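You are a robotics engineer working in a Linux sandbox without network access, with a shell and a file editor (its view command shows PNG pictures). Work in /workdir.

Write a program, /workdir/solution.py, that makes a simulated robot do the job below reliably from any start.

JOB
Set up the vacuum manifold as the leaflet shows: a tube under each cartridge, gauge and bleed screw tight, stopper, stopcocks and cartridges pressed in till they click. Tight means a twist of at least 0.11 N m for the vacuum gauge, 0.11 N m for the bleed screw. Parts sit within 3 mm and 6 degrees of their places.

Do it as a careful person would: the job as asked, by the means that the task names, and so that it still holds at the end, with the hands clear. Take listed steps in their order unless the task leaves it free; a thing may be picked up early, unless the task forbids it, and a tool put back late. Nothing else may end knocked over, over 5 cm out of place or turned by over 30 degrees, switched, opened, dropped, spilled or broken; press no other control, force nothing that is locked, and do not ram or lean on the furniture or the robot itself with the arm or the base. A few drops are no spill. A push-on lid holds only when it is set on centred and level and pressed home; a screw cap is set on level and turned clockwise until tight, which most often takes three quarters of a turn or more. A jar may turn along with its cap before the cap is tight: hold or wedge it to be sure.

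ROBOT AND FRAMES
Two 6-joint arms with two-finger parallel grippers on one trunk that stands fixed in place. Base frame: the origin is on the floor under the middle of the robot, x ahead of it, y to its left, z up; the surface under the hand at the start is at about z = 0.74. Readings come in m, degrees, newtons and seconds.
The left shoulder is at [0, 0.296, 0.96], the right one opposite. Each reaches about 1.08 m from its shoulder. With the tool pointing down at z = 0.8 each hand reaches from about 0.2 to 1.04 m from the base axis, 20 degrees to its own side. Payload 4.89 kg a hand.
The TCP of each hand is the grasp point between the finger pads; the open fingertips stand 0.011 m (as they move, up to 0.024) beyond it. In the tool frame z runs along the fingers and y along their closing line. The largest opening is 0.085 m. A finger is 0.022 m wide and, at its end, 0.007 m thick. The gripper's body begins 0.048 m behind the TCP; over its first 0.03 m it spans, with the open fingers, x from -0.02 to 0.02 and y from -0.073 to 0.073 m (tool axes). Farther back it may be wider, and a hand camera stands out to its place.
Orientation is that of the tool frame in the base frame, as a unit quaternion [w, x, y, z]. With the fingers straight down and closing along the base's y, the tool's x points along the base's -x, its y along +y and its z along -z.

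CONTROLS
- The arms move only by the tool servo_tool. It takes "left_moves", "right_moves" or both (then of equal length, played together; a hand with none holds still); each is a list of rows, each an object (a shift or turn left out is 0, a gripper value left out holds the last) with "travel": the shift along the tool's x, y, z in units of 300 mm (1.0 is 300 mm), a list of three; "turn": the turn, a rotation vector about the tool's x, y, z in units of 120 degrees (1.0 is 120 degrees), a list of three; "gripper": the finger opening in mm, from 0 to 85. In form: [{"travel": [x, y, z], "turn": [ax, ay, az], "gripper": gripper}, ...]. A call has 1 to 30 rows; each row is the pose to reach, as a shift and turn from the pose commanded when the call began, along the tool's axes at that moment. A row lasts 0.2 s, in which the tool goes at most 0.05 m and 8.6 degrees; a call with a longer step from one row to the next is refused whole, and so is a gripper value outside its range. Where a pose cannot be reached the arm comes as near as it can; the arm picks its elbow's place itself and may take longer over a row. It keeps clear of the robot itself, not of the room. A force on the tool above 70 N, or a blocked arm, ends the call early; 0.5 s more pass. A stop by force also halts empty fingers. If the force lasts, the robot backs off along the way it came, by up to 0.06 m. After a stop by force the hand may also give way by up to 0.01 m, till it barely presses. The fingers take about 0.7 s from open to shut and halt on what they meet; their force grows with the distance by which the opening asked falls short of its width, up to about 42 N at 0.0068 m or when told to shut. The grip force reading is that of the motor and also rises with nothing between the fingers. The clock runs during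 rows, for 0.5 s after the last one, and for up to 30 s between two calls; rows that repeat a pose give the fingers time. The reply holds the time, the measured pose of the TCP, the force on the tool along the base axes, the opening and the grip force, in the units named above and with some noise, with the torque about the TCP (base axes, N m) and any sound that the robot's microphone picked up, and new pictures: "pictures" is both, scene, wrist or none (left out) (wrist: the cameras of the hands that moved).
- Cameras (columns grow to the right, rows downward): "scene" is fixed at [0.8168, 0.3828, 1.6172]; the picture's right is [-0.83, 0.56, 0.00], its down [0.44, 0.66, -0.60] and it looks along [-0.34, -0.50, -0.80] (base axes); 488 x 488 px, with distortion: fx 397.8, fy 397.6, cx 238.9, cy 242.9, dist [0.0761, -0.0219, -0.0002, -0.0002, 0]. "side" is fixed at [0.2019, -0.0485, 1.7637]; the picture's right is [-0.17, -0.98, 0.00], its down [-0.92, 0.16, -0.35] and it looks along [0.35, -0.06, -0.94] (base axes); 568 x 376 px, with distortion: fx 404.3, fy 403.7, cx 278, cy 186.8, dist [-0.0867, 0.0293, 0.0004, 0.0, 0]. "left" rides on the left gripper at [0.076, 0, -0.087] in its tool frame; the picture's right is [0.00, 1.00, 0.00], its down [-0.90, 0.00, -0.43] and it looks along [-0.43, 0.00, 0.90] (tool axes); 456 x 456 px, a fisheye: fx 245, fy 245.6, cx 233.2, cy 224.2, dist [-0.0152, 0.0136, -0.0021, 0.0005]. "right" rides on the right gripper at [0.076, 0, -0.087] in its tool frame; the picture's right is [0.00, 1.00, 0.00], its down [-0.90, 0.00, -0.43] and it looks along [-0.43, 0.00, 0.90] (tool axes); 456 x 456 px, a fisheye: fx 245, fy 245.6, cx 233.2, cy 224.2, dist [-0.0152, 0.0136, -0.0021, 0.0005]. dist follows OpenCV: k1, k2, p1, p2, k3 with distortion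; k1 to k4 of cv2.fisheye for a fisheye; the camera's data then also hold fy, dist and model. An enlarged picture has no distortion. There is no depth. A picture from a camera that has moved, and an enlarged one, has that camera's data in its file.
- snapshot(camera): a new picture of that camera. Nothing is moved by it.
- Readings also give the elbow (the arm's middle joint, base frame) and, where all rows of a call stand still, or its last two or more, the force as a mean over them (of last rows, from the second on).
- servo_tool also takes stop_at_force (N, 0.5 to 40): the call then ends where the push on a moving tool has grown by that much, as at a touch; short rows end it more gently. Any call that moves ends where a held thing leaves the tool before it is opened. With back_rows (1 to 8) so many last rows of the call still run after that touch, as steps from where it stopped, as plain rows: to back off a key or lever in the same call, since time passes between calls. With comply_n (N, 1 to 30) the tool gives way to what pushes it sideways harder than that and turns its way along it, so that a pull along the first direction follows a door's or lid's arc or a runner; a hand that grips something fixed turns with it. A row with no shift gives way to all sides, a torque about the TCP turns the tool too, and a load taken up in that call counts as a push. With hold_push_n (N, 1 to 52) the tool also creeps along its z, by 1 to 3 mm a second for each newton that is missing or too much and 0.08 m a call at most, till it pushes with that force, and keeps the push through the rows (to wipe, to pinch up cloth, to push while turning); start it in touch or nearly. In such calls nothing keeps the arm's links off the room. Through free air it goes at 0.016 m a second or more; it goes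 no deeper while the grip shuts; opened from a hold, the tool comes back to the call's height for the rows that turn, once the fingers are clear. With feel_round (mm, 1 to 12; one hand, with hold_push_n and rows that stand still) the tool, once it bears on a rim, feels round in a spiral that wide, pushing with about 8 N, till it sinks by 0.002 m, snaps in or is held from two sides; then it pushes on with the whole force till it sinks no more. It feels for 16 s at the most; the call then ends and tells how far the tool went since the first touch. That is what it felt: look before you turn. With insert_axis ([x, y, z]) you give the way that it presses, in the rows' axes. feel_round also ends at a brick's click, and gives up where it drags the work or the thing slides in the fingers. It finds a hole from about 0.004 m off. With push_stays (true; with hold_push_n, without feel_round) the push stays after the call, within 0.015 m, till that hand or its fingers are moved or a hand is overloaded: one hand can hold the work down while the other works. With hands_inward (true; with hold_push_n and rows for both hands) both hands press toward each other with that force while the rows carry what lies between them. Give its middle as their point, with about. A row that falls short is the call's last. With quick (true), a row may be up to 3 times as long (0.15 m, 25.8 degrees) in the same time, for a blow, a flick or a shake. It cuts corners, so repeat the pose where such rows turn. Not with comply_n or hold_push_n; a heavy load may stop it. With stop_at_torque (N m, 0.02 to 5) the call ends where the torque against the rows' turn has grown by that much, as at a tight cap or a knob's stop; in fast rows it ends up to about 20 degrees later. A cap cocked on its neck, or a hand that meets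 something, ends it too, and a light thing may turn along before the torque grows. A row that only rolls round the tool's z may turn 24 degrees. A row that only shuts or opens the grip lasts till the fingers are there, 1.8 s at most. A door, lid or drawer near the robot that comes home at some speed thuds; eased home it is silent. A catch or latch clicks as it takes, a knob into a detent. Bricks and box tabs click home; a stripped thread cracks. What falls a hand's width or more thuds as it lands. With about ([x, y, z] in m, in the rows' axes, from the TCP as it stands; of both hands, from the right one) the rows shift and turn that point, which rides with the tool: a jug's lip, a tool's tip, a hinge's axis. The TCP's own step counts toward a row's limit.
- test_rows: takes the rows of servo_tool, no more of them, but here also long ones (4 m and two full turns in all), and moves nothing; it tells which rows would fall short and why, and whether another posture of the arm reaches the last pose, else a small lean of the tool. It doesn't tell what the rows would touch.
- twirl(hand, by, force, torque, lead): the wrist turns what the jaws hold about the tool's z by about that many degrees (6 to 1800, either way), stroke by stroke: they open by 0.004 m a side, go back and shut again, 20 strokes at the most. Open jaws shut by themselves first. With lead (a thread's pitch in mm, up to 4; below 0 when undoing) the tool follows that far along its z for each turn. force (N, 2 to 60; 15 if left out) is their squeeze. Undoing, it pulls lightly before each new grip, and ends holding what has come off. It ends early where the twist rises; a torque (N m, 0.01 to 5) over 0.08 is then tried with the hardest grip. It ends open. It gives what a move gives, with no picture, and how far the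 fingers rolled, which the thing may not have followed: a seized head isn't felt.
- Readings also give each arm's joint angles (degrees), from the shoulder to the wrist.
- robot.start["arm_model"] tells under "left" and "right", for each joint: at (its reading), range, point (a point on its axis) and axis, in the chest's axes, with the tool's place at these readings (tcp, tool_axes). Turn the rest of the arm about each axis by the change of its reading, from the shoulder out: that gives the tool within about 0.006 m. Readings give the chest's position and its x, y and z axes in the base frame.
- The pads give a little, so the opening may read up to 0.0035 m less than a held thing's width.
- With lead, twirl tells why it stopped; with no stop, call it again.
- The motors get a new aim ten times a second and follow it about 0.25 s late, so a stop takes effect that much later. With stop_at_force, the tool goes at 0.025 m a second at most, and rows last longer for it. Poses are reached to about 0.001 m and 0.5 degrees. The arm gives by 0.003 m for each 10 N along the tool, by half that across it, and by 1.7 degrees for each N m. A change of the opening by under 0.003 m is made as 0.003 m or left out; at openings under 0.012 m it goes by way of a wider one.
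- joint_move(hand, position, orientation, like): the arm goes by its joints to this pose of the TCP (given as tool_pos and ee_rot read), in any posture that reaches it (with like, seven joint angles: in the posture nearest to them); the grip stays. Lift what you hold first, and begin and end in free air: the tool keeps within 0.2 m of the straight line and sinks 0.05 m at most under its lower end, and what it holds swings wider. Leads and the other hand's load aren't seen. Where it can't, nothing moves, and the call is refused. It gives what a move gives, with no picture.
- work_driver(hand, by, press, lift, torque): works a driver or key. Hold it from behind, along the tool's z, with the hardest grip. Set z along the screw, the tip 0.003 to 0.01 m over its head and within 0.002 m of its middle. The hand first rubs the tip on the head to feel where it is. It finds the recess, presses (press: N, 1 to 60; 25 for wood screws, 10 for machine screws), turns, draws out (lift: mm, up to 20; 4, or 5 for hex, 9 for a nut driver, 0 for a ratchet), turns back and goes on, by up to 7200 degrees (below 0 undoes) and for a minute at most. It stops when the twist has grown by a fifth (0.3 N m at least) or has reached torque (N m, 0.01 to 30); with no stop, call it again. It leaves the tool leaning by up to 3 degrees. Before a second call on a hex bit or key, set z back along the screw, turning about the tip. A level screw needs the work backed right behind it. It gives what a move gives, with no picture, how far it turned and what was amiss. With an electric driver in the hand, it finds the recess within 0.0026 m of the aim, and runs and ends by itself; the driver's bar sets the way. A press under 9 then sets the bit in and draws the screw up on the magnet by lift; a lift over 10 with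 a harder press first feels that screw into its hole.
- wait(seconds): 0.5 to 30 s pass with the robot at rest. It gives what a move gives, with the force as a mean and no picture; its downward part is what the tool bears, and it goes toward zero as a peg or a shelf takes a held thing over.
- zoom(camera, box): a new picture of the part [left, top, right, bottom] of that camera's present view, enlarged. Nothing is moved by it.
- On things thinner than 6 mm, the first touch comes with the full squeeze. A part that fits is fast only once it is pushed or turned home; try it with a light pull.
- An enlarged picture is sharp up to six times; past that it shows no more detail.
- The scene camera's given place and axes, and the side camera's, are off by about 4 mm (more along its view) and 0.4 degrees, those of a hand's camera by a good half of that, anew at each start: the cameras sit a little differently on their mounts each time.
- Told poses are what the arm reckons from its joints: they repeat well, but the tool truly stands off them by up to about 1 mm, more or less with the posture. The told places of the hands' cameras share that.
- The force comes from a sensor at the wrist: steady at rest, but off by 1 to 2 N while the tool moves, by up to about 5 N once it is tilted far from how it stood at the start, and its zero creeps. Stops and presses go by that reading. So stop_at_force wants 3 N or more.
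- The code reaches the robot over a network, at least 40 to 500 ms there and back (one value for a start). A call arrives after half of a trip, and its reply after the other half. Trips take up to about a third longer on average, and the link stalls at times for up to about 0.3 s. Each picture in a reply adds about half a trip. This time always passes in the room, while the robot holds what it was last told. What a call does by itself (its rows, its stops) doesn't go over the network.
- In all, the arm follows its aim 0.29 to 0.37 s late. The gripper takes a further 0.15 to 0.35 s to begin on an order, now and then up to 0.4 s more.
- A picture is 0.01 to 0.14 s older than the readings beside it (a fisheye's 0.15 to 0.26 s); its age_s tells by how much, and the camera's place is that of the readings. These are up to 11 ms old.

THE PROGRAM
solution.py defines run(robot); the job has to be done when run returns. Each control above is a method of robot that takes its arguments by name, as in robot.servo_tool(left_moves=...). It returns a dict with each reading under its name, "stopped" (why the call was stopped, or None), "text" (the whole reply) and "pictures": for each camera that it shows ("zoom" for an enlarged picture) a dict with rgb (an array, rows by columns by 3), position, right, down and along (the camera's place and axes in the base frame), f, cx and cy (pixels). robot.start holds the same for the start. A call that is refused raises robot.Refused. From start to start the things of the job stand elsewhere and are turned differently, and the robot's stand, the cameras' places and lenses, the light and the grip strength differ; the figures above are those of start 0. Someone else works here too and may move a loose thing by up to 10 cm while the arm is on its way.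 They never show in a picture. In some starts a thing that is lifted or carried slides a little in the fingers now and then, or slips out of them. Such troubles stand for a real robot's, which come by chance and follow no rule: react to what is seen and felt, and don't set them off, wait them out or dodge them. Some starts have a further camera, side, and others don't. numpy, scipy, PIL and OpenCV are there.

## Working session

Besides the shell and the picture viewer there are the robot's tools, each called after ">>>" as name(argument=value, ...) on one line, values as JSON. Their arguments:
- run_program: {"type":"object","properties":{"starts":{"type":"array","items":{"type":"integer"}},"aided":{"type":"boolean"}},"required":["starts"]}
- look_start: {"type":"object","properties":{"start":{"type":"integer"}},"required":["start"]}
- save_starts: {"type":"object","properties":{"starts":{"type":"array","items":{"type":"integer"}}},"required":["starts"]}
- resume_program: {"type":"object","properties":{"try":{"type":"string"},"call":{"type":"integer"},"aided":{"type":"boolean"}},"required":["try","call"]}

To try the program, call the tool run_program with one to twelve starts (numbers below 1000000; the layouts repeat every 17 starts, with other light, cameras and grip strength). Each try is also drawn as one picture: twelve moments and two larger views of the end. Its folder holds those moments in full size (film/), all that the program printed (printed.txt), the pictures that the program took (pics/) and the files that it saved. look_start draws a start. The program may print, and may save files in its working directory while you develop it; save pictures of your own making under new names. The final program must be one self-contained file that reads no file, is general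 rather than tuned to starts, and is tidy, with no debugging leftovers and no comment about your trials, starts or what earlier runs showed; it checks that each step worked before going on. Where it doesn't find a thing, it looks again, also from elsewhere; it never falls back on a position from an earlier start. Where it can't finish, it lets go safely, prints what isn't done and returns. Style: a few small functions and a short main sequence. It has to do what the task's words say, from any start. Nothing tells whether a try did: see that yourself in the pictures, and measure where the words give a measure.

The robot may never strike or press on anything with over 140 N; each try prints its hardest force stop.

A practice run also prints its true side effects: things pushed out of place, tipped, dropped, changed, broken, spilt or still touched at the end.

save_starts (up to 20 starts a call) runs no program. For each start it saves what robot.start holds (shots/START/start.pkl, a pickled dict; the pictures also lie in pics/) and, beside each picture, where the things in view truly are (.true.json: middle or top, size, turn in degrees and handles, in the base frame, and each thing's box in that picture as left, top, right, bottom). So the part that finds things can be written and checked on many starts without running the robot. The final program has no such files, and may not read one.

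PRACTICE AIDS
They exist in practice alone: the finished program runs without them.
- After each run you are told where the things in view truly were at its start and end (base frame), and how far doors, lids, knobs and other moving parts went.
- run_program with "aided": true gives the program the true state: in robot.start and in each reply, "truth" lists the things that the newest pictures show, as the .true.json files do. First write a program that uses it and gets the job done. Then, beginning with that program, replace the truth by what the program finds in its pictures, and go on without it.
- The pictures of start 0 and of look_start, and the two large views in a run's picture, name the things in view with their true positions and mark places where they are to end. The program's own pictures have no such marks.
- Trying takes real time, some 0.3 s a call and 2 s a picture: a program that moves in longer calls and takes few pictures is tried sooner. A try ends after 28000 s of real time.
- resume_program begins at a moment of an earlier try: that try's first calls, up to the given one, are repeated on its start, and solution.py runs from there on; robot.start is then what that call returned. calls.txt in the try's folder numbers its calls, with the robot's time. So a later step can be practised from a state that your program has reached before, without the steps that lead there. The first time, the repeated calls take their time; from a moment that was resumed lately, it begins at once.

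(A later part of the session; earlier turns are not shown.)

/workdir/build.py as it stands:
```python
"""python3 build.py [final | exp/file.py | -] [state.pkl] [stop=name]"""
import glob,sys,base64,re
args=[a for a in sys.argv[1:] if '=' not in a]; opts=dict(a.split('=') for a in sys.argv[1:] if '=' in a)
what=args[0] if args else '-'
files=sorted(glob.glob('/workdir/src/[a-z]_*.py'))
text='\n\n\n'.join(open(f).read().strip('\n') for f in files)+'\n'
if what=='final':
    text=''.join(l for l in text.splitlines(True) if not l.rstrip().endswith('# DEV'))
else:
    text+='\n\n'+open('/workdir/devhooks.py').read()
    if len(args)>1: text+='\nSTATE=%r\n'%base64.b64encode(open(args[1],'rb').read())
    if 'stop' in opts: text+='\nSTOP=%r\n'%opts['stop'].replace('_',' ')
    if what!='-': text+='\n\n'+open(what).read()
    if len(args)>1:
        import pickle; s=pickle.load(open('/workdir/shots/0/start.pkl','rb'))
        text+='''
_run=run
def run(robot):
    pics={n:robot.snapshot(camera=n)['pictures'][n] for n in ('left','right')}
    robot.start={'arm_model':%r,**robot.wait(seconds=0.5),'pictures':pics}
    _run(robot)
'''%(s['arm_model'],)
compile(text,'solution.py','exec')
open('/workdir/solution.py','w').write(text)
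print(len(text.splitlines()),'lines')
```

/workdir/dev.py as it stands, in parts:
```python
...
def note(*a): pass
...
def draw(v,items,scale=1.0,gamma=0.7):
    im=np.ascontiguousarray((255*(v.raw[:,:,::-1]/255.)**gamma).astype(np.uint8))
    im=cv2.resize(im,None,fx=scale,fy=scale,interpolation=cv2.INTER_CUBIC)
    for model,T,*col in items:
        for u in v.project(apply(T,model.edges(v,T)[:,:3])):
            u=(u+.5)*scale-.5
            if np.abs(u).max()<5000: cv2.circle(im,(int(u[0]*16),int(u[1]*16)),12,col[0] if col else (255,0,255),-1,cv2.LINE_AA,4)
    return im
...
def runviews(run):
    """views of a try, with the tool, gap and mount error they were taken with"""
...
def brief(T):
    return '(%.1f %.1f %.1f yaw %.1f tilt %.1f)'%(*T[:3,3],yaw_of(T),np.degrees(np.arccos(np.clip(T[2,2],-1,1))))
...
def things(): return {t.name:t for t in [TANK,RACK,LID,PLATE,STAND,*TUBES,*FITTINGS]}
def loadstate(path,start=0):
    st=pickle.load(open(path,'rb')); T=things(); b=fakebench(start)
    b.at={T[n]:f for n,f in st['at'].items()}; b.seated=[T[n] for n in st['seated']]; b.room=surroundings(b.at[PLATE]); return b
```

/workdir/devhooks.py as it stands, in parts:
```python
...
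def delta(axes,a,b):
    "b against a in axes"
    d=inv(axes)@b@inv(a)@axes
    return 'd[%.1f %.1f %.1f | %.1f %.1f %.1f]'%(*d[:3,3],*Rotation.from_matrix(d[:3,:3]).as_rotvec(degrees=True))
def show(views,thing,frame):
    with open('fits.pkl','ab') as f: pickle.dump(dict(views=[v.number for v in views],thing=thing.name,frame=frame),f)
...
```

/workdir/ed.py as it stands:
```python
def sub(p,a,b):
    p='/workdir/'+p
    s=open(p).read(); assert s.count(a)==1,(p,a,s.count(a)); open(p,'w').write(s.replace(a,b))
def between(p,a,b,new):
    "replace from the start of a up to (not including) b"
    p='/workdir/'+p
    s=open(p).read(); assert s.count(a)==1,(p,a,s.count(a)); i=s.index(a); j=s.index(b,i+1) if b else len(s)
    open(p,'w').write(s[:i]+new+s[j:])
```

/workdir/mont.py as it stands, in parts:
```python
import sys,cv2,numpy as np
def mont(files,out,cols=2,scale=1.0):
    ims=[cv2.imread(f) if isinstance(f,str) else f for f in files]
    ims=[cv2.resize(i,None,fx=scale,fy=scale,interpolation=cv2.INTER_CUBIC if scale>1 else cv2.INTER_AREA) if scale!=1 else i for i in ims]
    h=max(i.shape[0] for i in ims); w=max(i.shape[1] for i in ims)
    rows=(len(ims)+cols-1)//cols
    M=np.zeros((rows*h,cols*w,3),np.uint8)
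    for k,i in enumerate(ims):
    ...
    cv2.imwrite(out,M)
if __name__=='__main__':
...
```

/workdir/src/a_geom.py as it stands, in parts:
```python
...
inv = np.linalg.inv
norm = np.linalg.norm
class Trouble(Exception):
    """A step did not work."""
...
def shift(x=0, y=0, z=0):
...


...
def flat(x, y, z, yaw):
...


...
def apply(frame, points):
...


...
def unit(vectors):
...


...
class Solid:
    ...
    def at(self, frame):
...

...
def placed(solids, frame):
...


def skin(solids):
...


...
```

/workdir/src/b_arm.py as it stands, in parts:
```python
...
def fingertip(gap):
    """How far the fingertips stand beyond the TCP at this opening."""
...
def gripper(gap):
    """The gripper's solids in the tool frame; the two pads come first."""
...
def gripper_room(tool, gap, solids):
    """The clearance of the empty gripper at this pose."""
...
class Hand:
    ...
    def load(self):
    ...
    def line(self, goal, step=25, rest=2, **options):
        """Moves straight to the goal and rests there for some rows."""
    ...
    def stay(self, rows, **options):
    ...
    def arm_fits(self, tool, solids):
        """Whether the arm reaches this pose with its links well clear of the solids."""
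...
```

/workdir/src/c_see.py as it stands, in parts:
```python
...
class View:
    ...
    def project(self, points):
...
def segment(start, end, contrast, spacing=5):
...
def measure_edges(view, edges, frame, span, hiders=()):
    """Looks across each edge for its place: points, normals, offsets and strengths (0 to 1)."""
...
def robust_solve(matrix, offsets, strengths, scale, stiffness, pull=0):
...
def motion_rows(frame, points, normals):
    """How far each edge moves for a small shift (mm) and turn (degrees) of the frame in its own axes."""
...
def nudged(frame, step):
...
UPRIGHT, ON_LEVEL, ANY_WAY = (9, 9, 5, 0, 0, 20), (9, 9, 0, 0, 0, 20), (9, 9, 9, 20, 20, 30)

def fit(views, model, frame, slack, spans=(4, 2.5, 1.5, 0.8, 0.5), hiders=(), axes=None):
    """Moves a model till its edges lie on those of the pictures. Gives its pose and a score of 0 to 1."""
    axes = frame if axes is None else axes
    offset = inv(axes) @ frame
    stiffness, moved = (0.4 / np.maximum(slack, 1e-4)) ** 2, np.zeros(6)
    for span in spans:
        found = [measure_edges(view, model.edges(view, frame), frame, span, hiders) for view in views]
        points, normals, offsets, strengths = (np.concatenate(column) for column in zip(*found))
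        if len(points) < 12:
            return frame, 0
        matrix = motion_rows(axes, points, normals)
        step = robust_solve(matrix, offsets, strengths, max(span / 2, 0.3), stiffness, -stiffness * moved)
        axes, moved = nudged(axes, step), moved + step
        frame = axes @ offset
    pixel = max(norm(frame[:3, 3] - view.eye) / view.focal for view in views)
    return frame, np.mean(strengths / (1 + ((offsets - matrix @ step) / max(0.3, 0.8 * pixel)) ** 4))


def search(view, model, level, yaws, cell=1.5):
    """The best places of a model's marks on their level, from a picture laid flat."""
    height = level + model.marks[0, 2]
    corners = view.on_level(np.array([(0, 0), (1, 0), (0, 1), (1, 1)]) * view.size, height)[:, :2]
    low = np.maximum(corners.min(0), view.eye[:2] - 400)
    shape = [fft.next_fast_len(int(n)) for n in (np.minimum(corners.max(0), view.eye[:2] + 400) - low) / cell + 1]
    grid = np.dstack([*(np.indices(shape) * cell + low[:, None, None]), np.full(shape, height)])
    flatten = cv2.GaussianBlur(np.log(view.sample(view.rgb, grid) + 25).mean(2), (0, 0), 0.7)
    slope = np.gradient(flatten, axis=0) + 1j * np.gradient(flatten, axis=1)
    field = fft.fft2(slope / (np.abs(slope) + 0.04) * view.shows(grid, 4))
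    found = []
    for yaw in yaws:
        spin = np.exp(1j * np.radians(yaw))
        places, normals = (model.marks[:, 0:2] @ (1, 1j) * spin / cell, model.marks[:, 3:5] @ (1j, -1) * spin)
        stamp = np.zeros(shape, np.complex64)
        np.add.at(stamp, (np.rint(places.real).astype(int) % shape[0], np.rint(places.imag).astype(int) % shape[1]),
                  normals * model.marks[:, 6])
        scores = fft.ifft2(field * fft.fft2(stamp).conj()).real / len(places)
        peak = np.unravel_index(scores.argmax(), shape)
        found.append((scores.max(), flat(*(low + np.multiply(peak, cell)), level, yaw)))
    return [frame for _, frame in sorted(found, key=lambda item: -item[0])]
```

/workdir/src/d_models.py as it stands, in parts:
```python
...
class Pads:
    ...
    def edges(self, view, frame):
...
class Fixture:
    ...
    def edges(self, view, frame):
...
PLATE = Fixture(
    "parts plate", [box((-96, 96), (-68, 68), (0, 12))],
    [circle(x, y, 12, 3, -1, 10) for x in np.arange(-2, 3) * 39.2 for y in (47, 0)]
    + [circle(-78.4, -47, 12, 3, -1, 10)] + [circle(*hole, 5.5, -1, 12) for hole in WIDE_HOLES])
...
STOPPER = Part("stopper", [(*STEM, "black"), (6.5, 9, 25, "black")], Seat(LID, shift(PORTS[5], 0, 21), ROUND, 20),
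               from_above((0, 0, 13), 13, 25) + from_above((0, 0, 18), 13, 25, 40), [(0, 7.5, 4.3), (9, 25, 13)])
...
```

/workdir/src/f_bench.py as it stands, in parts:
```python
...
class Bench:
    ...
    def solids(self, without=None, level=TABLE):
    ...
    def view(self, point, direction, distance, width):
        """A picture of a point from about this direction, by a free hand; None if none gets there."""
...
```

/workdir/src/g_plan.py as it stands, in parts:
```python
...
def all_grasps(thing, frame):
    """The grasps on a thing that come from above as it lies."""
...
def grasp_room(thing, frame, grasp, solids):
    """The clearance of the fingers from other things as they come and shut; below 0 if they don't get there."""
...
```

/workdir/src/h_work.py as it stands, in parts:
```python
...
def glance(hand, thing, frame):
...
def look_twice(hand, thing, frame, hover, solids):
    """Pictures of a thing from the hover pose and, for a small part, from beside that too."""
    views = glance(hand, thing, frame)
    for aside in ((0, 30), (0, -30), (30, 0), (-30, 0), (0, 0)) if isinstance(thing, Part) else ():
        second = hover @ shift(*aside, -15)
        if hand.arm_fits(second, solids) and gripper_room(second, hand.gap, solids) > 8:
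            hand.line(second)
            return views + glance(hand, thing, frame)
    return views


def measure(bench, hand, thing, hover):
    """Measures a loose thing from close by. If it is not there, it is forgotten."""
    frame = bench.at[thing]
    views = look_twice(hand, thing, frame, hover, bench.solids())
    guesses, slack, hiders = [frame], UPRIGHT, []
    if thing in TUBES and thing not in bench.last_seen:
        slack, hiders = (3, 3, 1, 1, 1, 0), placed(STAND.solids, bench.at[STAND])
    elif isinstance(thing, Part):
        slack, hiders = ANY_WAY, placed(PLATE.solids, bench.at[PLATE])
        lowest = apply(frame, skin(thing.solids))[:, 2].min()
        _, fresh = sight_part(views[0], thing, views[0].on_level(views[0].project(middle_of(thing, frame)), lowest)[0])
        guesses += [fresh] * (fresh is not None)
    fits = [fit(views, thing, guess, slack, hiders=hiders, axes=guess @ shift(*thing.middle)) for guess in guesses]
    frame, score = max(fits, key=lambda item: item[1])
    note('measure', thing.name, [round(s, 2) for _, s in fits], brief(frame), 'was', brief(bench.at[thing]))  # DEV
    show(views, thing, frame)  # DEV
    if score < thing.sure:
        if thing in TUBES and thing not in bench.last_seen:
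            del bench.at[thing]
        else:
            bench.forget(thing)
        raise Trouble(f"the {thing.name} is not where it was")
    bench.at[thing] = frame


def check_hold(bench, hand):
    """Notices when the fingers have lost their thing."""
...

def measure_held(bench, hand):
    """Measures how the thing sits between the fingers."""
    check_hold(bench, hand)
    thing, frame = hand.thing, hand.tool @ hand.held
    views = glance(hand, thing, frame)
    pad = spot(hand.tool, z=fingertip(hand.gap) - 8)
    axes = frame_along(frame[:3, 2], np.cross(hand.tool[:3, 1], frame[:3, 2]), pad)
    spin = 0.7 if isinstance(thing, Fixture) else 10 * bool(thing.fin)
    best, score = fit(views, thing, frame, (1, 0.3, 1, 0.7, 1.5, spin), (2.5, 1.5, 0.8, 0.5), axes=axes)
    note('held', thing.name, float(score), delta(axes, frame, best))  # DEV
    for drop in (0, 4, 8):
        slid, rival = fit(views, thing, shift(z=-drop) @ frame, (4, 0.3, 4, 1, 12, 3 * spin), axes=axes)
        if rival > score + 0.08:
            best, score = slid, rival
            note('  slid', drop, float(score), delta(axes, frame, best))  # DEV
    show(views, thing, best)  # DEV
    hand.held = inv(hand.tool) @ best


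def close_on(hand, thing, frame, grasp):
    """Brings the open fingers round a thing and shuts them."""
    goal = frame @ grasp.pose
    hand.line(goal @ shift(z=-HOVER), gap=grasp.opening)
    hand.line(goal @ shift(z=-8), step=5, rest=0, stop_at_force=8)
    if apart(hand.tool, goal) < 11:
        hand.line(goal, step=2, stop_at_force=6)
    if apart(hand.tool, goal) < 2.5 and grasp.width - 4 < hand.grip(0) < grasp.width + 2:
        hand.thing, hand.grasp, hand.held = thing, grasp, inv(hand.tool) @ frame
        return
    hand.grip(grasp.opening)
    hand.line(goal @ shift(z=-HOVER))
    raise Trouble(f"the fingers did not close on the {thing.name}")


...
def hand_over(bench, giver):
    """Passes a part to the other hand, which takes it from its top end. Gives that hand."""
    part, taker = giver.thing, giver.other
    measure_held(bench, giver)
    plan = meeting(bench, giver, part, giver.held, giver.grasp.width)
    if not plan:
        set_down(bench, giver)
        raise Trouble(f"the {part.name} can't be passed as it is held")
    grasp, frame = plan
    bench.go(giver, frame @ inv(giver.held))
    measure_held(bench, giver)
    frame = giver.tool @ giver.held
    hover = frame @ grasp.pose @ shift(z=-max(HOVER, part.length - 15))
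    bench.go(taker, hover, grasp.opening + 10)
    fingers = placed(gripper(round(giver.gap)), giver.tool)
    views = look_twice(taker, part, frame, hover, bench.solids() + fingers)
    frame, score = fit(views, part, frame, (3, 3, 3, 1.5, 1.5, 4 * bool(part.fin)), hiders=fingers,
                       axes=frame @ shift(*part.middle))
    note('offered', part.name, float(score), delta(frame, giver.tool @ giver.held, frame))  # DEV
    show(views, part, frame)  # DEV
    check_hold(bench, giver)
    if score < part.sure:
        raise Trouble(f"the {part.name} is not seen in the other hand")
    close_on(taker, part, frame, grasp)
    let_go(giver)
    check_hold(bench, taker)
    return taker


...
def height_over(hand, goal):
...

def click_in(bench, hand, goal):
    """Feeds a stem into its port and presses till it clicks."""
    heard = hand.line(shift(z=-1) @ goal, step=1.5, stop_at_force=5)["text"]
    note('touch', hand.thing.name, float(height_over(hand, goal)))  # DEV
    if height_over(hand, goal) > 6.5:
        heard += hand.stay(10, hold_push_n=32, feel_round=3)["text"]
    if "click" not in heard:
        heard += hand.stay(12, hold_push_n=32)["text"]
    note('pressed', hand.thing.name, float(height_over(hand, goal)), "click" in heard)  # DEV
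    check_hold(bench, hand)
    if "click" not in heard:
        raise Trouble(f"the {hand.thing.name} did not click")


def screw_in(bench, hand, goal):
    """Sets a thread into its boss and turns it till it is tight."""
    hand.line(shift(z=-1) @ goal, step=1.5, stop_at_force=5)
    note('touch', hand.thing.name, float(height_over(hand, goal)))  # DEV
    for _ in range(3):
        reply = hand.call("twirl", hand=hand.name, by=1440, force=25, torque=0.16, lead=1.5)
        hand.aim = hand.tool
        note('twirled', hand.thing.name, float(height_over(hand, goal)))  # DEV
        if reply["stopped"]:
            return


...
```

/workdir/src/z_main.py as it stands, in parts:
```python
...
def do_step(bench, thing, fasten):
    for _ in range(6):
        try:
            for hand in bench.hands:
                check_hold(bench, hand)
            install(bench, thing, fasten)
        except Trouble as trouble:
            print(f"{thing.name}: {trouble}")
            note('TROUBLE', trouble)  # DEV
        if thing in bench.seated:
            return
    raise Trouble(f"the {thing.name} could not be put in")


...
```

View /workdir/v/a.png

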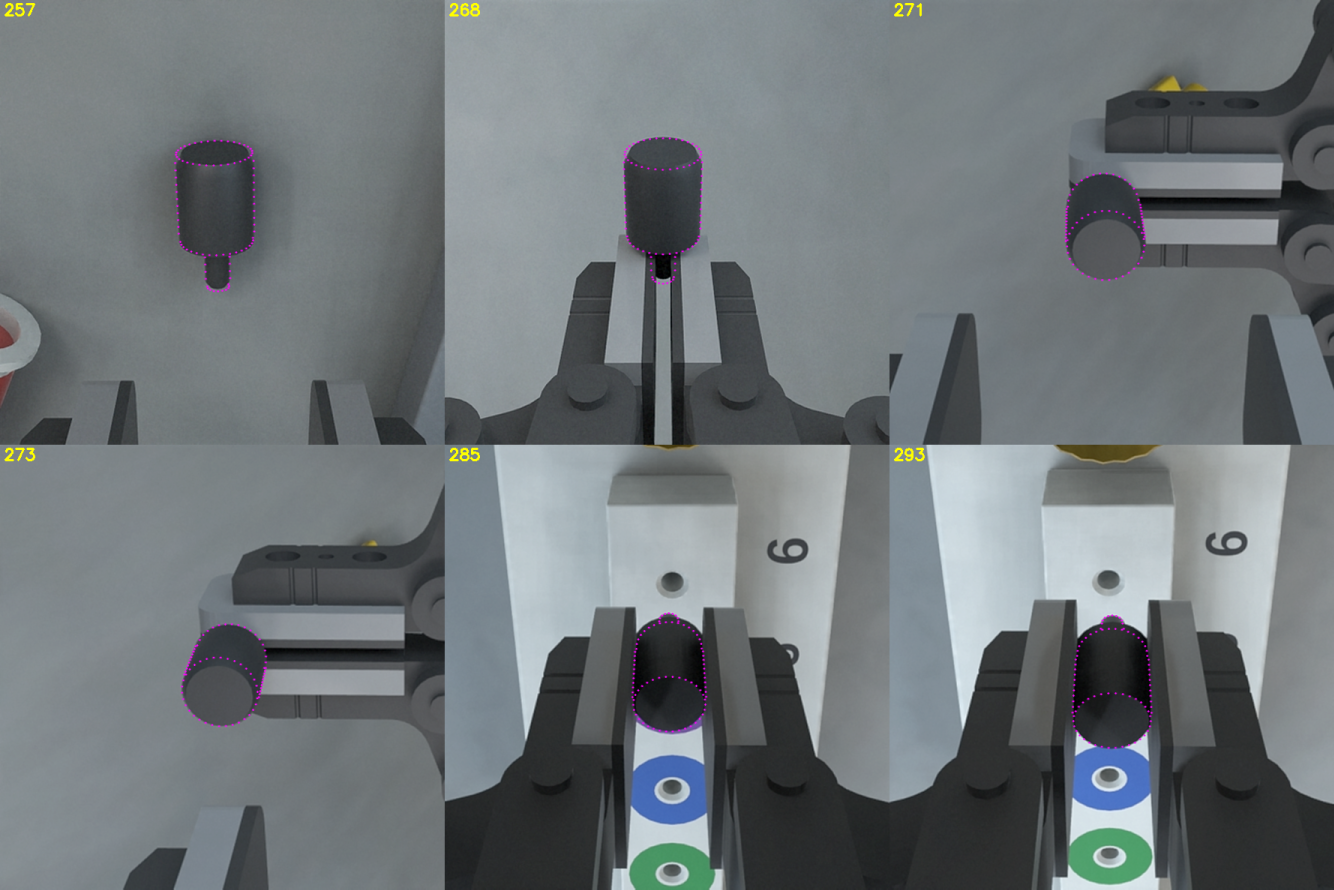

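```bash
cd /workdir && cat > /tmp/p.py <<'EOF'
import sys; sys.path.insert(0,'/workdir')
from ed import *
between('src/c_see.py','def fit(views','def search(','''def fit(views, model, frame, slack, spans=(4, 2.5, 1.5, 0.8, 0.5), hiders=(), axes=None):
    """Moves a model till its edges lie on those of the pictures. Gives its pose and a score of 0 to 1.

    The slack counts in the given axes. A round part may also seem a little thicker or thinner than it is.
    """
    axes = frame if axes is None else axes
    offset = inv(axes) @ frame
    stiffness, moved = (0.4 / np.maximum([*slack, 0.3 * isinstance(model, Part)], 1e-4)) ** 2, np.zeros(7)
    for span in spans:
        found = [measure_edges(view, model.edges(view, frame), frame, span, hiders) for view in views]
        points, normals, offsets, strengths = (np.concatenate(column) for column in zip(*found))
        if len(points) < 12:
            return frame, 0
        swell = np.sum(unit(apply(inv(frame), points) * (1, 1, 0)) * (normals @ frame[:3, :3]), axis=1)
        matrix = np.column_stack([motion_rows(axes, points, normals), swell])
        step = robust_solve(matrix, offsets, strengths, max(span / 2, 0.3), stiffness, -stiffness * moved)
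        axes, moved = nudged(axes, step[:6]), moved + (*step[:6], 0)
        frame = axes @ offset
    fit.swell = step[6]  # DEV
    pixel = max(norm(frame[:3, 3] - view.eye) / view.focal for view in views)
    return frame, np.mean(strengths / (1 + ((offsets - matrix @ step) / max(0.3, 0.8 * pixel)) ** 4))


''')
sub('src/h_work.py','((0, 30), (0, -30), (30, 0), (-30, 0), (0, 0))','((0, 50), (0, -50), (0, 30), (0, -30), (-40, 0), (30, 0))')
between('src/h_work.py','def measure_held','def close_on','''def measure_held(bench, hand):
    """Measures how the thing sits between the fingers. It may have slid down or swung about the pads."""
    check_hold(bench, hand)
    thing, frame = hand.thing, hand.tool @ hand.held
    views = glance(hand, thing, frame)
    axes = hand.tool @ shift(z=fingertip(hand.gap) - 8)
    spin = np.abs(hand.held[:3, 2]) * (10 if isinstance(thing, Part) and thing.fin else 0)
    sideways = 0.1 if isinstance(thing, Part) else 1
    best, score = fit(views, thing, frame, (sideways, 0.3, 3, *spin + (0.5, 0.3, 0.5)), (2.5, 1.5, 0.8, 0.5), axes=axes)
    note('held', thing.name, float(score), delta(axes, frame, best), float(fit.swell))  # DEV
    for drop in (0, 5, 10):
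        slid, rival = fit(views, thing, shift(z=-drop) @ frame, (sideways, 0.3, 4, *spin + (1, 12, 1)), axes=axes)
        if rival > score + 0.1:
            best, score = slid, rival
            note('  slid', drop, float(score), delta(axes, frame, best))  # DEV
    show(views, thing, best)  # DEV
    hand.held = inv(hand.tool) @ best


''')
sub('src/h_work.py',"delta(frame, giver.tool @ giver.held, frame))  # DEV","delta(frame, giver.tool @ giver.held, frame), float(fit.swell))  # DEV")
sub('src/h_work.py',"'was', brief(bench.at[thing]))","'was', brief(bench.at[thing]), float(fit.swell))")
between('src/h_work.py','def click_in','def screw_in','''def click_in(bench, hand, goal):
    """Feeds a stem into its port and presses till it clicks."""
    heard = hand.line(shift(z=-1) @ goal, step=1.5, stop_at_force=5)["text"]
    note('touch', hand.thing.name, float(height_over(hand, goal)))  # DEV
    if "click" not in heard:
        heard += hand.stay(10, hold_push_n=28, feel_round=4)["text"]
    note('pressed', hand.thing.name, float(height_over(hand, goal)), "click" in heard)  # DEV
    check_hold(bench, hand)
    if "click" not in heard:
        raise Trouble(f"the {hand.thing.name} did not click")


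''')
sub('src/z_main.py','range(6)','range(3)')
EOF
python3 /tmp/p.py; cat > /tmp/t.py <<'EOF'
import sys; sys.path.insert(0,'/workdir')
from dev import *
def fitsof(run):
    F=[]; f=open(run+'/fits.pkl','rb')
    while True:
        try: F.append(pickle.load(f))
        except EOFError: return F
run='runs/018_start0'; V={v.n:v for v in runviews(run)}; F=fitsof(run)
for r in F[:7]:
    if r['thing']=='stopper':
        vs=[V[n] for n in r['views']]; h=[] if len(vs)<2 else placed(gripper(round(vs[0].other[1])),vs[0].other[0])
        f,s=fit(vs,STOPPER,r['frame'],(3,3,3,1.5,1.5,0),hiders=h,axes=r['frame']@shift(*STOPPER.middle)); print(r['views'],brief(r['frame']),brief(f),round(s,2),fit.swell)
EOF
python3 /tmp/t.py; python3 build.py - runs/014_start0/state_stopper.pkl stop=green_stopcock
```

```text
[257, 259] (497.1 -334.4 747.6 yaw -79.7 tilt 93.0) (497.1 -334.3 748.0 yaw -79.7 tilt 93.1) 0.64 -0.05365892577993671
[266] (497.0 -331.8 807.0 yaw -79.8 tilt 93.0) (497.0 -331.2 808.3 yaw -79.6 tilt 93.6) 0.66 -0.08282469346037358
[268] (444.8 -49.0 831.7 yaw 90.3 tilt 44.8) (444.8 -49.1 832.0 yaw 90.3 tilt 44.5) 0.67 -0.03245451305197073
[271, 273] (444.8 -49.8 828.5 yaw 90.3 tilt 43.0) (444.6 -49.8 828.3 yaw 90.3 tilt 42.5) 0.73 0.008285673149495241
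[285] (615.1 -78.9 865.4 yaw -1.5 tilt 4.0) (615.1 -78.8 865.1 yaw -1.5 tilt 4.2) 0.7 -0.05137328499663128
1503 lines
```

>>> resume_program(try="014_start0", call=252)

```text
start 0: the program crashed; ended at 752 s after 44 calls; force stops 0; side effects: none; picture: runs/019_start0/film.png
truly, at the start (base frame, m): manifold tank middle [0.616, -0.025, 0.788], turned -92.0 degrees; collection rack middle [0.723, -0.024, 0.778], turned -91.0 degrees; manifold lid middle [0.498, -0.024, 0.755], turned -87.0 degrees; collection tube middle [0.484, 0.203, 0.781], turned -93.0 degrees; collection tube middle [0.522, 0.201, 0.781], turned -93.0 degrees; collection tube middle [0.56, 0.198, 0.781], turned -93.0 degrees; collection tube middle [0.598, 0.196, 0.781], turned -93.0 degrees; collection tube middle [0.636, 0.194, 0.781], turned -93.0 degrees; red stopcock middle [0.752, -0.328, 0.745], turned -109.0 degrees; red cartridge middle [0.448, -0.382, 0.749], turned -104.0 degrees; yellow stopcock middle [0.408, -0.158, 0.745], turned 19.0 degrees; yellow cartridge middle [0.814, -0.105, 0.749], turned -107.0 degrees; green stopcock middle [0.742, -0.437, 0.745], turned 43.0 degrees; green cartridge middle [0.532, -0.228, 0.749], turned -171.0 degrees; blue stopcock middle [0.576, -0.449, 0.745], turned 83.0 degrees; blue cartridge middle [0.727, -0.219, 0.749], turned 52.0 degrees
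truly, at the end (base frame, m): manifold tank middle [0.621, 0.01, 0.788], turned -91.0 degrees; collection rack middle [0.621, 0.019, 0.787], turned -92.0 degrees; manifold lid middle [0.621, 0.02, 0.846], turned -91.0 degrees; red stopcock middle [0.752, -0.328, 0.745], turned -109.0 degrees; red cartridge middle [0.448, -0.382, 0.749], turned -104.0 degrees; yellow stopcock middle [0.408, -0.158, 0.745], turned 19.0 degrees; yellow cartridge middle [0.814, -0.105, 0.749], turned -107.0 degrees; green stopcock middle [0.742, -0.437, 0.745], turned 43.0 degrees; green cartridge middle [0.532, -0.228, 0.749], turned -171.0 degrees; blue stopcock middle [0.576, -0.449, 0.745], turned 83.0 degrees; blue cartridge middle [0.727, -0.219, 0.749], turned 52.0 degrees; purple stopcock middle [0.684, -0.214, 0.745], turned 180.0 degrees; purple cartridge middle [0.564, -0.4, 0.749], turned 146.0 degrees; port stopper middle [0.671, 0.119, 0.758], turned -95.0 degrees; vacuum gauge middle [0.623, 0.139, 0.866], turned -10.0 degrees; bleed screw middle [0.618, -0.099, 0.864], turned 161.0 degrees
stopper: the stopper did not click
stopper: the right arm has no free way
stopper: the right arm has no free way
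Stopped: the stopper could not be put in
Traceback (most recent call last):
  File "solution.py", line 1503, in run
    _run(robot)
    ~~~~^^^^^^^
  File "solution.py", line 1451, in run
    bench.park(hand)
    ~~~~~~~~~~^^^^^^
  File "solution.py", line 870, in park
    hand.travel(hand.park, self.solids())
    ~~~~~~~~~~~^^^^^^^^^^^^^^^^^^^^^^^^^^
  File "solution.py", line 372, in travel
    raise Trouble(f"the {self.name} arm was stopped on its way")
<run_path>.Trouble: the left arm was stopped on its way
```

```bash
cd /workdir && T=1 ./lg 019_start0 "plan stopper" 60 480 | grep -v "n[0-9]* ->.*gap.*\] $" ; T=1 ./lg 019_start0 "touch stopper" 30 300
```

```text
## plan stopper right pass w 4.30 room 11.89 (498.1 -337.8 765.1 98.8 175.6)
## measure stopper [(0.7), (0.69)] (497.1 -334.5 746.5 100.2 87.9) was (497.8 -335.6 747.7 -80.5 94.4) -0.07
## plan stopper right pass w 4.30 room 11.52 (497.8 -338.7 766.0 99.7 177.9)
261 666.2s r n8 saf=8 -> (498.7 -338.9 774.2 99.6 178.1) gap 14.3 F[-0.3 0.2 0.7] T[-0.04 -0.04 -0.01] 
262 668.2s r n7 saf=6 -> (498.8 -339.2 765.8 99.6 178.1) gap 14.3 F[-0.2 -0.3 0.5] T[ 0.04 -0.05 -0.03] 
## held stopper 0.72 d[-0.0 0.4 -0.1 | -0.1 0.0 0.4] -0.04
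## held stopper 0.70 d[0.0 0.1 -0.3 | -0.0 -0.0 0.1] -0.01
## offered stopper 0.72 d[0.0 -0.4 -2.1 | 0.9 2.2 -0.1] -0.03
275 688.3s l n8 saf=8 -> (445.4 -18.5 861.2 -0.4 133.0) gap 24.9 F[0.9 0.1 2.4] T[ 0.3 0.09 -0.08] 
276 690.2s l n6 saf=6 -> (445.5 -23.9 855.7 -0.4 133.0) gap 24.9 F[0.4 0.2 3. ] T[ 0.35 0.04 -0.02] 
## carrier lid 0.79 (616.6 -14.5 830.2 -91.6 0.0) d[1.0 -0.3 -0.6 | -0.0 0.0 -0.1]
## held stopper 0.54 d[-0.0 -0.0 -0.5 | 0.0 -0.0 0.0] -0.07
287 714.4s l n12 saf=5 -> (614.8 -84.6 889.0 -91.5 179.7) gap 12.9 F[-0.5 0.3 4.4] T[0.05 0.05 0. ] 
## touch stopper 0.66
288 721.9s l n10 hold_push_n=28 feel_round=4 -> (613.1 -86.1 887.9 -91.2 177.4) gap 12.9 F[1. 0.9 0.9] T[-0.06 0.06 0.02] STOP 10 (left hand): it sank and bears again, or is held from two sides; the left tool went since the first touch: [-0.0018, -0.0015, -0.0012] | heard: snap | STOP 10 (left hand): it sank and bears again, or is held from two sides; 
## pressed stopper -0.44 False
## TROUBLE the stopper did not click
## carrier lid 0.13 (617.1 -10.1 827.4 -91.8 0.0) d[-4.4 0.4 -2.8 | 0.0 -0.0 -0.2]
## TROUBLE the right arm has no free way
## carrier lid 0.15 (617.4 -9.2 827.0 -91.8 0.0) d[-5.3 0.7 -3.2 | 0.0 -0.0 -0.2]
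## TROUBLE the right arm has no free way
296 751.6s l n18 -> (609.9 74.0 1010.7 -116.7 179.6) gap 0.0 F[ 1.1 -0.9 1. ] T[0.15 0.14 0. ] STOP 5 (left hand): the held thing left the tool; heard: pop, thud | STOP 5 (left hand): the held thing left the tool; 

## touch stopper 0.66
288 721.9s l n10 hold_push_n=28 feel_round=4 -> (613.1 -86.1 887.9 -91.2 177.4) gap 12.9 F[1. 0.9 0.9] T[-0.06 0.06 0.02] STOP 10 (left hand): it sank and bears again, or is held from two sides; the left tool went since the first touch: [-0.0018, -0.0015, -0.0012] | heard: snap | STOP 10 (left hand)
## pressed stopper -0.44 False
289 723.6s l n5 -> (613.4 -86.4 908.3 -91.2 177.6) gap 12.9 F[ 1. 0. -3.5] T[-0.09 0.17 -0.01] 
## TROUBLE the stopper did not click
290 724.9s l n3 -> (615.2 -85.3 908.5 -91.7 179.7) gap 12.9 F[ 0.2 0.8 -2.7] T[-0.1 0.03 0.01] 
## carrier lid 0.13 (617.1 -10.1 827.4 -91.8 0.0) d[-4.4 0.4 -2.8 | 0.0 -0.0 -0.2]
## TROUBLE the right arm has no free way
293 738.4s l n3 -> (615.1 -85.3 908.6 -91.7 179.9) gap 12.9 F[ 0.6 0.3 -2.4] T[-0.01 0.12 -0.01] 
## carrier lid 0.15 (617.4 -9.2 827.0 -91.8 0.0) d[-5.3 0.7 -3.2 | 0.0 -0.0 -0.2]
## TROUBLE the right arm has no free way
296 751.6s l n18 -> (609.9 74.0 1010.7 -116.7 179.6) gap 0.0 F[ 1.1 -0.9 1. ] T[0.15 0.14 0. ] STOP 5 (left hand): the held thing left the tool; heard: pop, thud | STOP 5 (left hand): the held thing left the tool; 
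```

View /workdir/runs/019_start0/film.png

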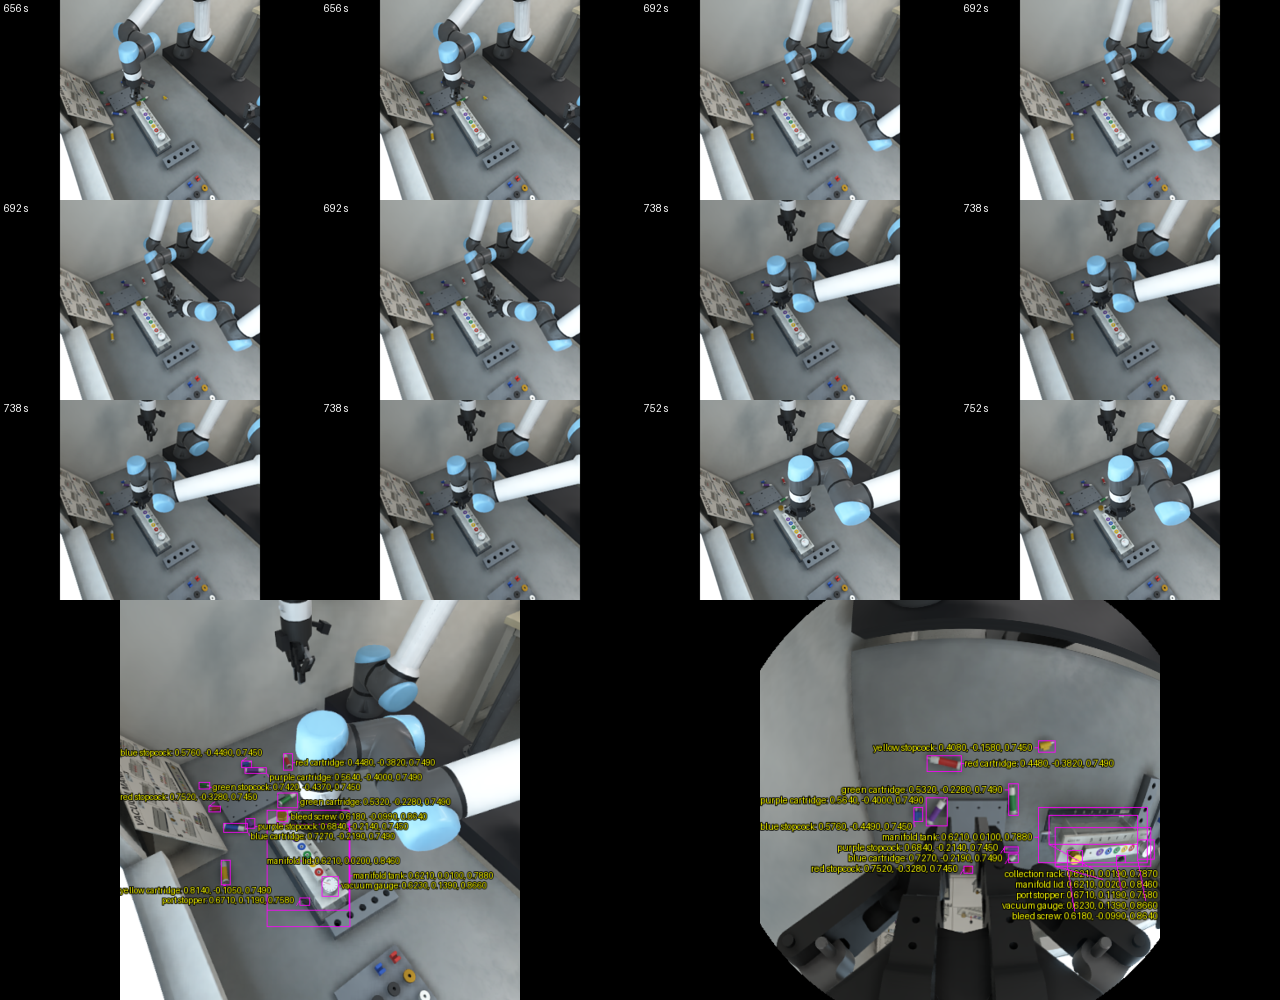

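```bash
cd /workdir
cat > /tmp/p.py <<'EOF'
import sys; sys.path.insert(0,'/workdir')
from ed import *
between('src/h_work.py','def click_in','def screw_in','''def click_in(bench, hand, goal):
    """Feeds a stem into its port and presses till it clicks."""
    heard = hand.line(shift(z=-1) @ goal, step=1.5, stop_at_force=5)["text"]
    note('touch', hand.thing.name, float(height_over(hand, goal)))  # DEV
    if height_over(hand, goal) > 5:
        heard += hand.stay(10, hold_push_n=12, feel_round=4)["text"]
    for force in (8, 12, 16, 20, 24, 28, 32):
        if "snap" not in heard:
            heard += hand.stay(8, hold_push_n=force)["text"]
    note('pressed', hand.thing.name, float(height_over(hand, goal)), "snap" in heard)  # DEV
    check_hold(bench, hand)
    if "snap" not in heard and height_over(hand, goal) > 3:
        raise Trouble(f"the {hand.thing.name} did not click")


''')
EOF
python3 /tmp/p.py; python3 build.py - runs/014_start0/state_stopper.pkl
```

```text
1504 lines
```

>>> resume_program(try="014_start0", call=252)

```text
start 0: the program ran to its end; ended at 736 s after 43 calls; force stops 0; side effects: none; picture: runs/020_start0/film.png
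truly, at the start (base frame, m): manifold tank middle [0.616, -0.025, 0.788], turned -92.0 degrees; collection rack middle [0.723, -0.024, 0.778], turned -91.0 degrees; manifold lid middle [0.498, -0.024, 0.755], turned -87.0 degrees; collection tube middle [0.484, 0.203, 0.781], turned -93.0 degrees; collection tube middle [0.522, 0.201, 0.781], turned -93.0 degrees; collection tube middle [0.56, 0.198, 0.781], turned -93.0 degrees; collection tube middle [0.598, 0.196, 0.781], turned -93.0 degrees; collection tube middle [0.636, 0.194, 0.781], turned -93.0 degrees; red stopcock middle [0.752, -0.328, 0.745], turned -109.0 degrees; red cartridge middle [0.448, -0.382, 0.749], turned -104.0 degrees; yellow stopcock middle [0.408, -0.158, 0.745], turned 19.0 degrees; yellow cartridge middle [0.814, -0.105, 0.749], turned -107.0 degrees; green stopcock middle [0.742, -0.437, 0.745], turned 43.0 degrees; green cartridge middle [0.532, -0.228, 0.749], turned -171.0 degrees; blue stopcock middle [0.576, -0.449, 0.745], turned 83.0 degrees; blue cartridge middle [0.727, -0.219, 0.749], turned 52.0 degrees
truly, at the end (base frame, m): manifold tank middle [0.616, -0.025, 0.788], turned -92.0 degrees; collection rack middle [0.617, -0.015, 0.787], turned -92.0 degrees; manifold lid middle [0.616, -0.015, 0.846], turned -91.0 degrees; red stopcock middle [0.752, -0.328, 0.745], turned -109.0 degrees; red cartridge middle [0.448, -0.382, 0.749], turned -104.0 degrees; yellow stopcock middle [0.408, -0.158, 0.745], turned 19.0 degrees; yellow cartridge middle [0.814, -0.105, 0.749], turned -107.0 degrees; green stopcock middle [0.742, -0.437, 0.745], turned 43.0 degrees; green cartridge middle [0.532, -0.228, 0.749], turned -171.0 degrees; blue stopcock middle [0.576, -0.449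, 0.745], turned 83.0 degrees; blue cartridge middle [0.727, -0.219, 0.749], turned 52.0 degrees; purple stopcock middle [0.684, -0.214, 0.745], turned 180.0 degrees; purple cartridge middle [0.564, -0.4, 0.749], turned 146.0 degrees; port stopper middle [0.615, -0.085, 0.865], turned -172.0 degrees; vacuum gauge middle [0.619, 0.104, 0.866], turned -10.0 degrees; bleed screw middle [0.613, -0.134, 0.864], turned 161.0 degrees
red stopcock: no grasp reaches the red stopcock
red stopcock: no grasp reaches the red stopcock
red stopcock: no grasp reaches the red stopcock
Stopped: the red stopcock could not be put in
Not done: red stopcock, yellow stopcock, green stopcock, blue stopcock, purple stopcock, red cartridge, yellow cartridge, green cartridge, blue cartridge, purple cartridge
```

```bash
cd /workdir && ./lg 020_start0 "touch stopper" 16 300; python3 - <<'EOF'
from dev import *
V={v.n:v for v in runviews('runs/014_start0')}
b=loadstate('runs/020_start0/state_red_stopcock.pkl'); T=things(); print(brief(b.at[T['red stopcock']]),brief(b.at[PLATE]))
v=V[186]; im=draw(v,[(T['red stopcock'],b.at[T['red stopcock']])],3); u=(v.project(np.array([750,-330,745.]))*3).astype(int)
cv2.imwrite('v/a.png',im[max(0,u[1]-300):u[1]+300,max(0,u[0]-400):u[0]+400])
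EOF
```

```text
## touch stopper 0.28
288 716.5s l n8 hold_push_n=8 -> (614.8 -84.8 888.3 -91.5 179.7) gap 12.9 F[-0.5 0.5 9.4] 
289 718.7s l n8 hold_push_n=12 -> (614.8 -84.8 888.2 -91.5 179.6) gap 12.9 F[ 1.2 -0.4 11. ] 
290 721.0s l n8 hold_push_n=16 -> (614.9 -84.9 888.2 -91.5 179.7) gap 12.9 F[-1.7 1.3 15.1] 
291 723.2s l n8 hold_push_n=20 -> (614.6 -84.8 887.2 -91.5 179.7) gap 12.9 F[-3. 2.8 21.6] heard: snap
## pressed stopper -0.92 True
292 725.1s l n2 -> (614.6 -84.7 887.3 -91.5 179.8) gap 25.5 F[ 0.7 -0.2 1.1] 
293 727.2s l n7 -> (614.8 -84.8 932.7 -91.5 179.7) gap 25.5 F[ 0.6 -0.7 0.5] 
## seated stopper 0.79 d[0.1 -0.4 -0.4 | 1.5 0.2 -0.0]
## ===== red stopcock call 294 t 727.20
## TROUBLE no grasp reaches the red stopcock
## TROUBLE no grasp reaches the red stopcock
## TROUBLE no grasp reaches the red stopcock
295 736.4s l n18 -> (400.5 339.8 1100.6 180.0 179.6) gap 25.5 F[ 0.6 -0.5 0. ] 

(771.1 -332.1 744.5 yaw -107.9 tilt 87.6) (635.2 -306.8 740.0 yaw -0.1 tilt 0.0)
```

View /workdir/v/a.png

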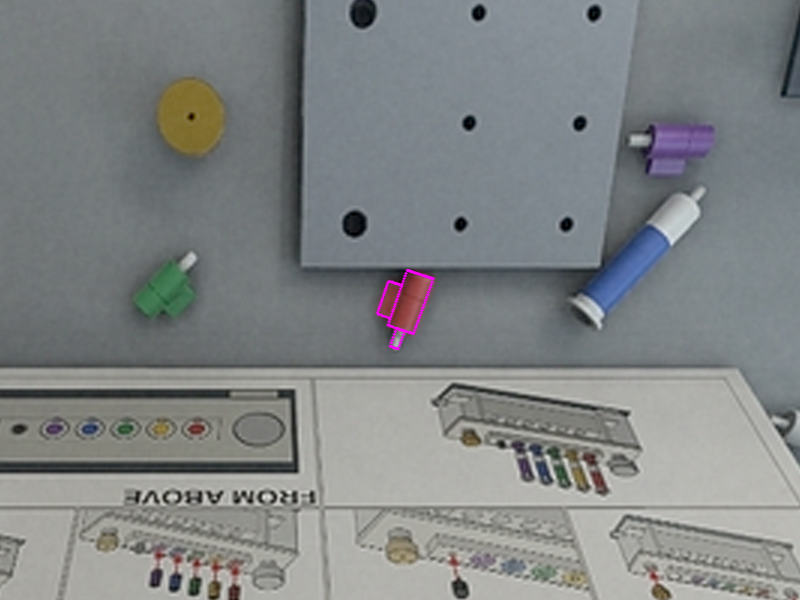

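```bash
cd /workdir && cat > /tmp/t.py <<'EOF'
import sys; sys.path.insert(0,'/workdir')
from dev import *
b=loadstate('runs/020_start0/state_red_stopcock.pkl'); T=things(); t=T['red stopcock']; f=b.at[t]
print(f[:3,:3]); low=apply(f,skin(t.solids))[:,2].min(); print(low)
S=b.solids(without=t,level=low-.5)
seen=set()
for g in all_grasps(t,f):
    tool=f@g.pose
    if g.width==20 and tool[0,0]<0:
        z=apply(tool,skin(gripper(20)[:4]))[:,2].min()
        rs=[gripper_room(tool,g.opening,[s]) for s in S[1:]]
        print(g.use,brief(tool),round(z-low,1),round(grasp_room(t,f,g,S[1:]),1),np.argmin(rs),round(min(rs),1),[h.arm_fits(tool,S) for h in b.hands])
v={v.n:v for v in runviews('runs/014_start0')}
for n,p in ((186,None),): pass
EOF
python3 /tmp/t.py
```

```text
[[-0.27 -0.09 -0.96]
 [-0.85 -0.45  0.29]
 [-0.45  0.89  0.04]]
737.096282641878
pass (759.7 -334.6 763.0 yaw 163.3 tilt 172.5) -0.5 -1 5 -4.7 [False, np.True_]
shift (747.3 -330.9 763.5 yaw 163.3 tilt 172.5) 0.0 -1 7 -0.7 [False, np.True_]
pass (759.7 -334.4 761.5 yaw 163.3 tilt 172.5) -2.0 -1 5 -4.0 [False, np.True_]
shift (747.3 -330.7 762.0 yaw 163.3 tilt 172.5) -1.5 -1 7 -0.7 [False, np.True_]
pass (759.7 -333.9 757.5 yaw 163.3 tilt 172.5) -6.0 -1 5 -5.0 [False, np.True_]
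shift (747.2 -330.2 758.1 yaw 163.3 tilt 172.5) -5.4 -1 7 -0.7 [False, np.True_]
pass (759.7 -333.4 753.6 yaw 163.3 tilt 172.5) -9.9 -1 5 -3.9 [False, np.True_]
shift (747.2 -329.7 754.1 yaw 163.3 tilt 172.5) -9.4 -1 7 -0.7 [False, np.True_]
pass (754.5 -333.1 763.2 yaw 163.3 tilt 172.5) -0.3 -1 5 -0.6 [False, np.True_]
shift (747.3 -330.9 763.5 yaw 163.3 tilt 172.5) 0.0 -1 7 -0.7 [False, np.True_]
pass (754.4 -332.9 761.7 yaw 163.3 tilt 172.5) -1.8 -1 5 -1.4 [False, np.True_]
shift (747.3 -330.7 762.0 yaw 163.3 tilt 172.5) -1.5 -1 7 -0.7 [False, np.True_]
pass (754.4 -332.3 757.7 yaw 163.3 tilt 172.5) -5.8 -1 5 -0.3 [False, np.True_]
shift (747.2 -330.2 758.1 yaw 163.3 tilt 172.5) -5.4 -1 7 -0.7 [False, np.True_]
pass (754.4 -331.8 753.8 yaw 163.3 tilt 172.5) -9.7 -1 5 -0.1 [False, np.True_]
shift (747.2 -329.7 754.1 yaw 163.3 tilt 172.5) -9.4 -1 7 -0.7 [False, np.True_]
```

```bash
cd /workdir && cat > /tmp/t.py <<'EOF'
import sys; sys.path.insert(0,'/workdir')
from dev import *
V={v.n:v for v in runviews('runs/014_start0')}
class C:
    def __init__(s,e): s.e=e
    def edges(s,v,f): return s.e
vs=[V[186],V[188],V[190]]
f,s=fit(vs,C(segment((0,-130,0),(0,130,0),0,3)),shift(775,-330,742),(9,0,9,0,0,3),(5,4,3,2,1.5)); print('foot',brief(f),s)
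for v in vs: print(v.eye, brief(fit([v],C(segment((0,-130,0),(0,130,0),0,3)),shift(775,-330,740),(9,0,0,0,0,3),(5,4,3,2,1.5))[0]))
f,s=fit(vs,PLATE,flat(636,-307,740,0),UPRIGHT); print(brief(f),s)
for nm,a,b,p in (('px+',(0,-60,0),(0,60,0),(731,-307,752)),('px-',(0,-60,0),(0,60,0),(540,-307,752)),('py+',(-80,0,0),(80,0,0),(636,-239,752)),('py-',(-80,0,0),(80,0,0),(636,-375,752))):
    print(nm,[fit([v],C(segment(a,b,0,3)),shift(*p),(9,9,0,0,0,1),(3,2,1.5))[0][:2,3] for v in vs])
EOF
python3 /tmp/t.py
```

```text
foot (776.8 -330.0 742.2 yaw -0.1 tilt 0.0) 0.69361409427395
[ 735.93 -395.78 1137.2 ] (777.4 -330.0 740.0 yaw -0.1 tilt 0.0)
[ 736.25 -195.38 1137.67] (776.6 -330.0 740.0 yaw -0.1 tilt 0.0)
[ 486.15 -396.18 1136.87] (775.0 -330.0 740.0 yaw 0.0 tilt 0.0)
(636.7 -306.7 742.6 yaw -0.2 tilt 0.0) 0.7252520112024167
px+ [array([ 729., -307.]), array([ 729.79, -307.  ]), array([ 727.47, -307.  ])]
px- [array([ 539.11, -307.  ]), array([ 538.12, -307.  ]), array([ 538.43, -307.  ])]
py+ [array([ 636.  , -240.64]), array([ 636.  , -240.42]), array([ 636.  , -240.73])]
py- [array([ 636.  , -371.99]), array([ 636.  , -372.41]), array([ 636.  , -372.22])]
```

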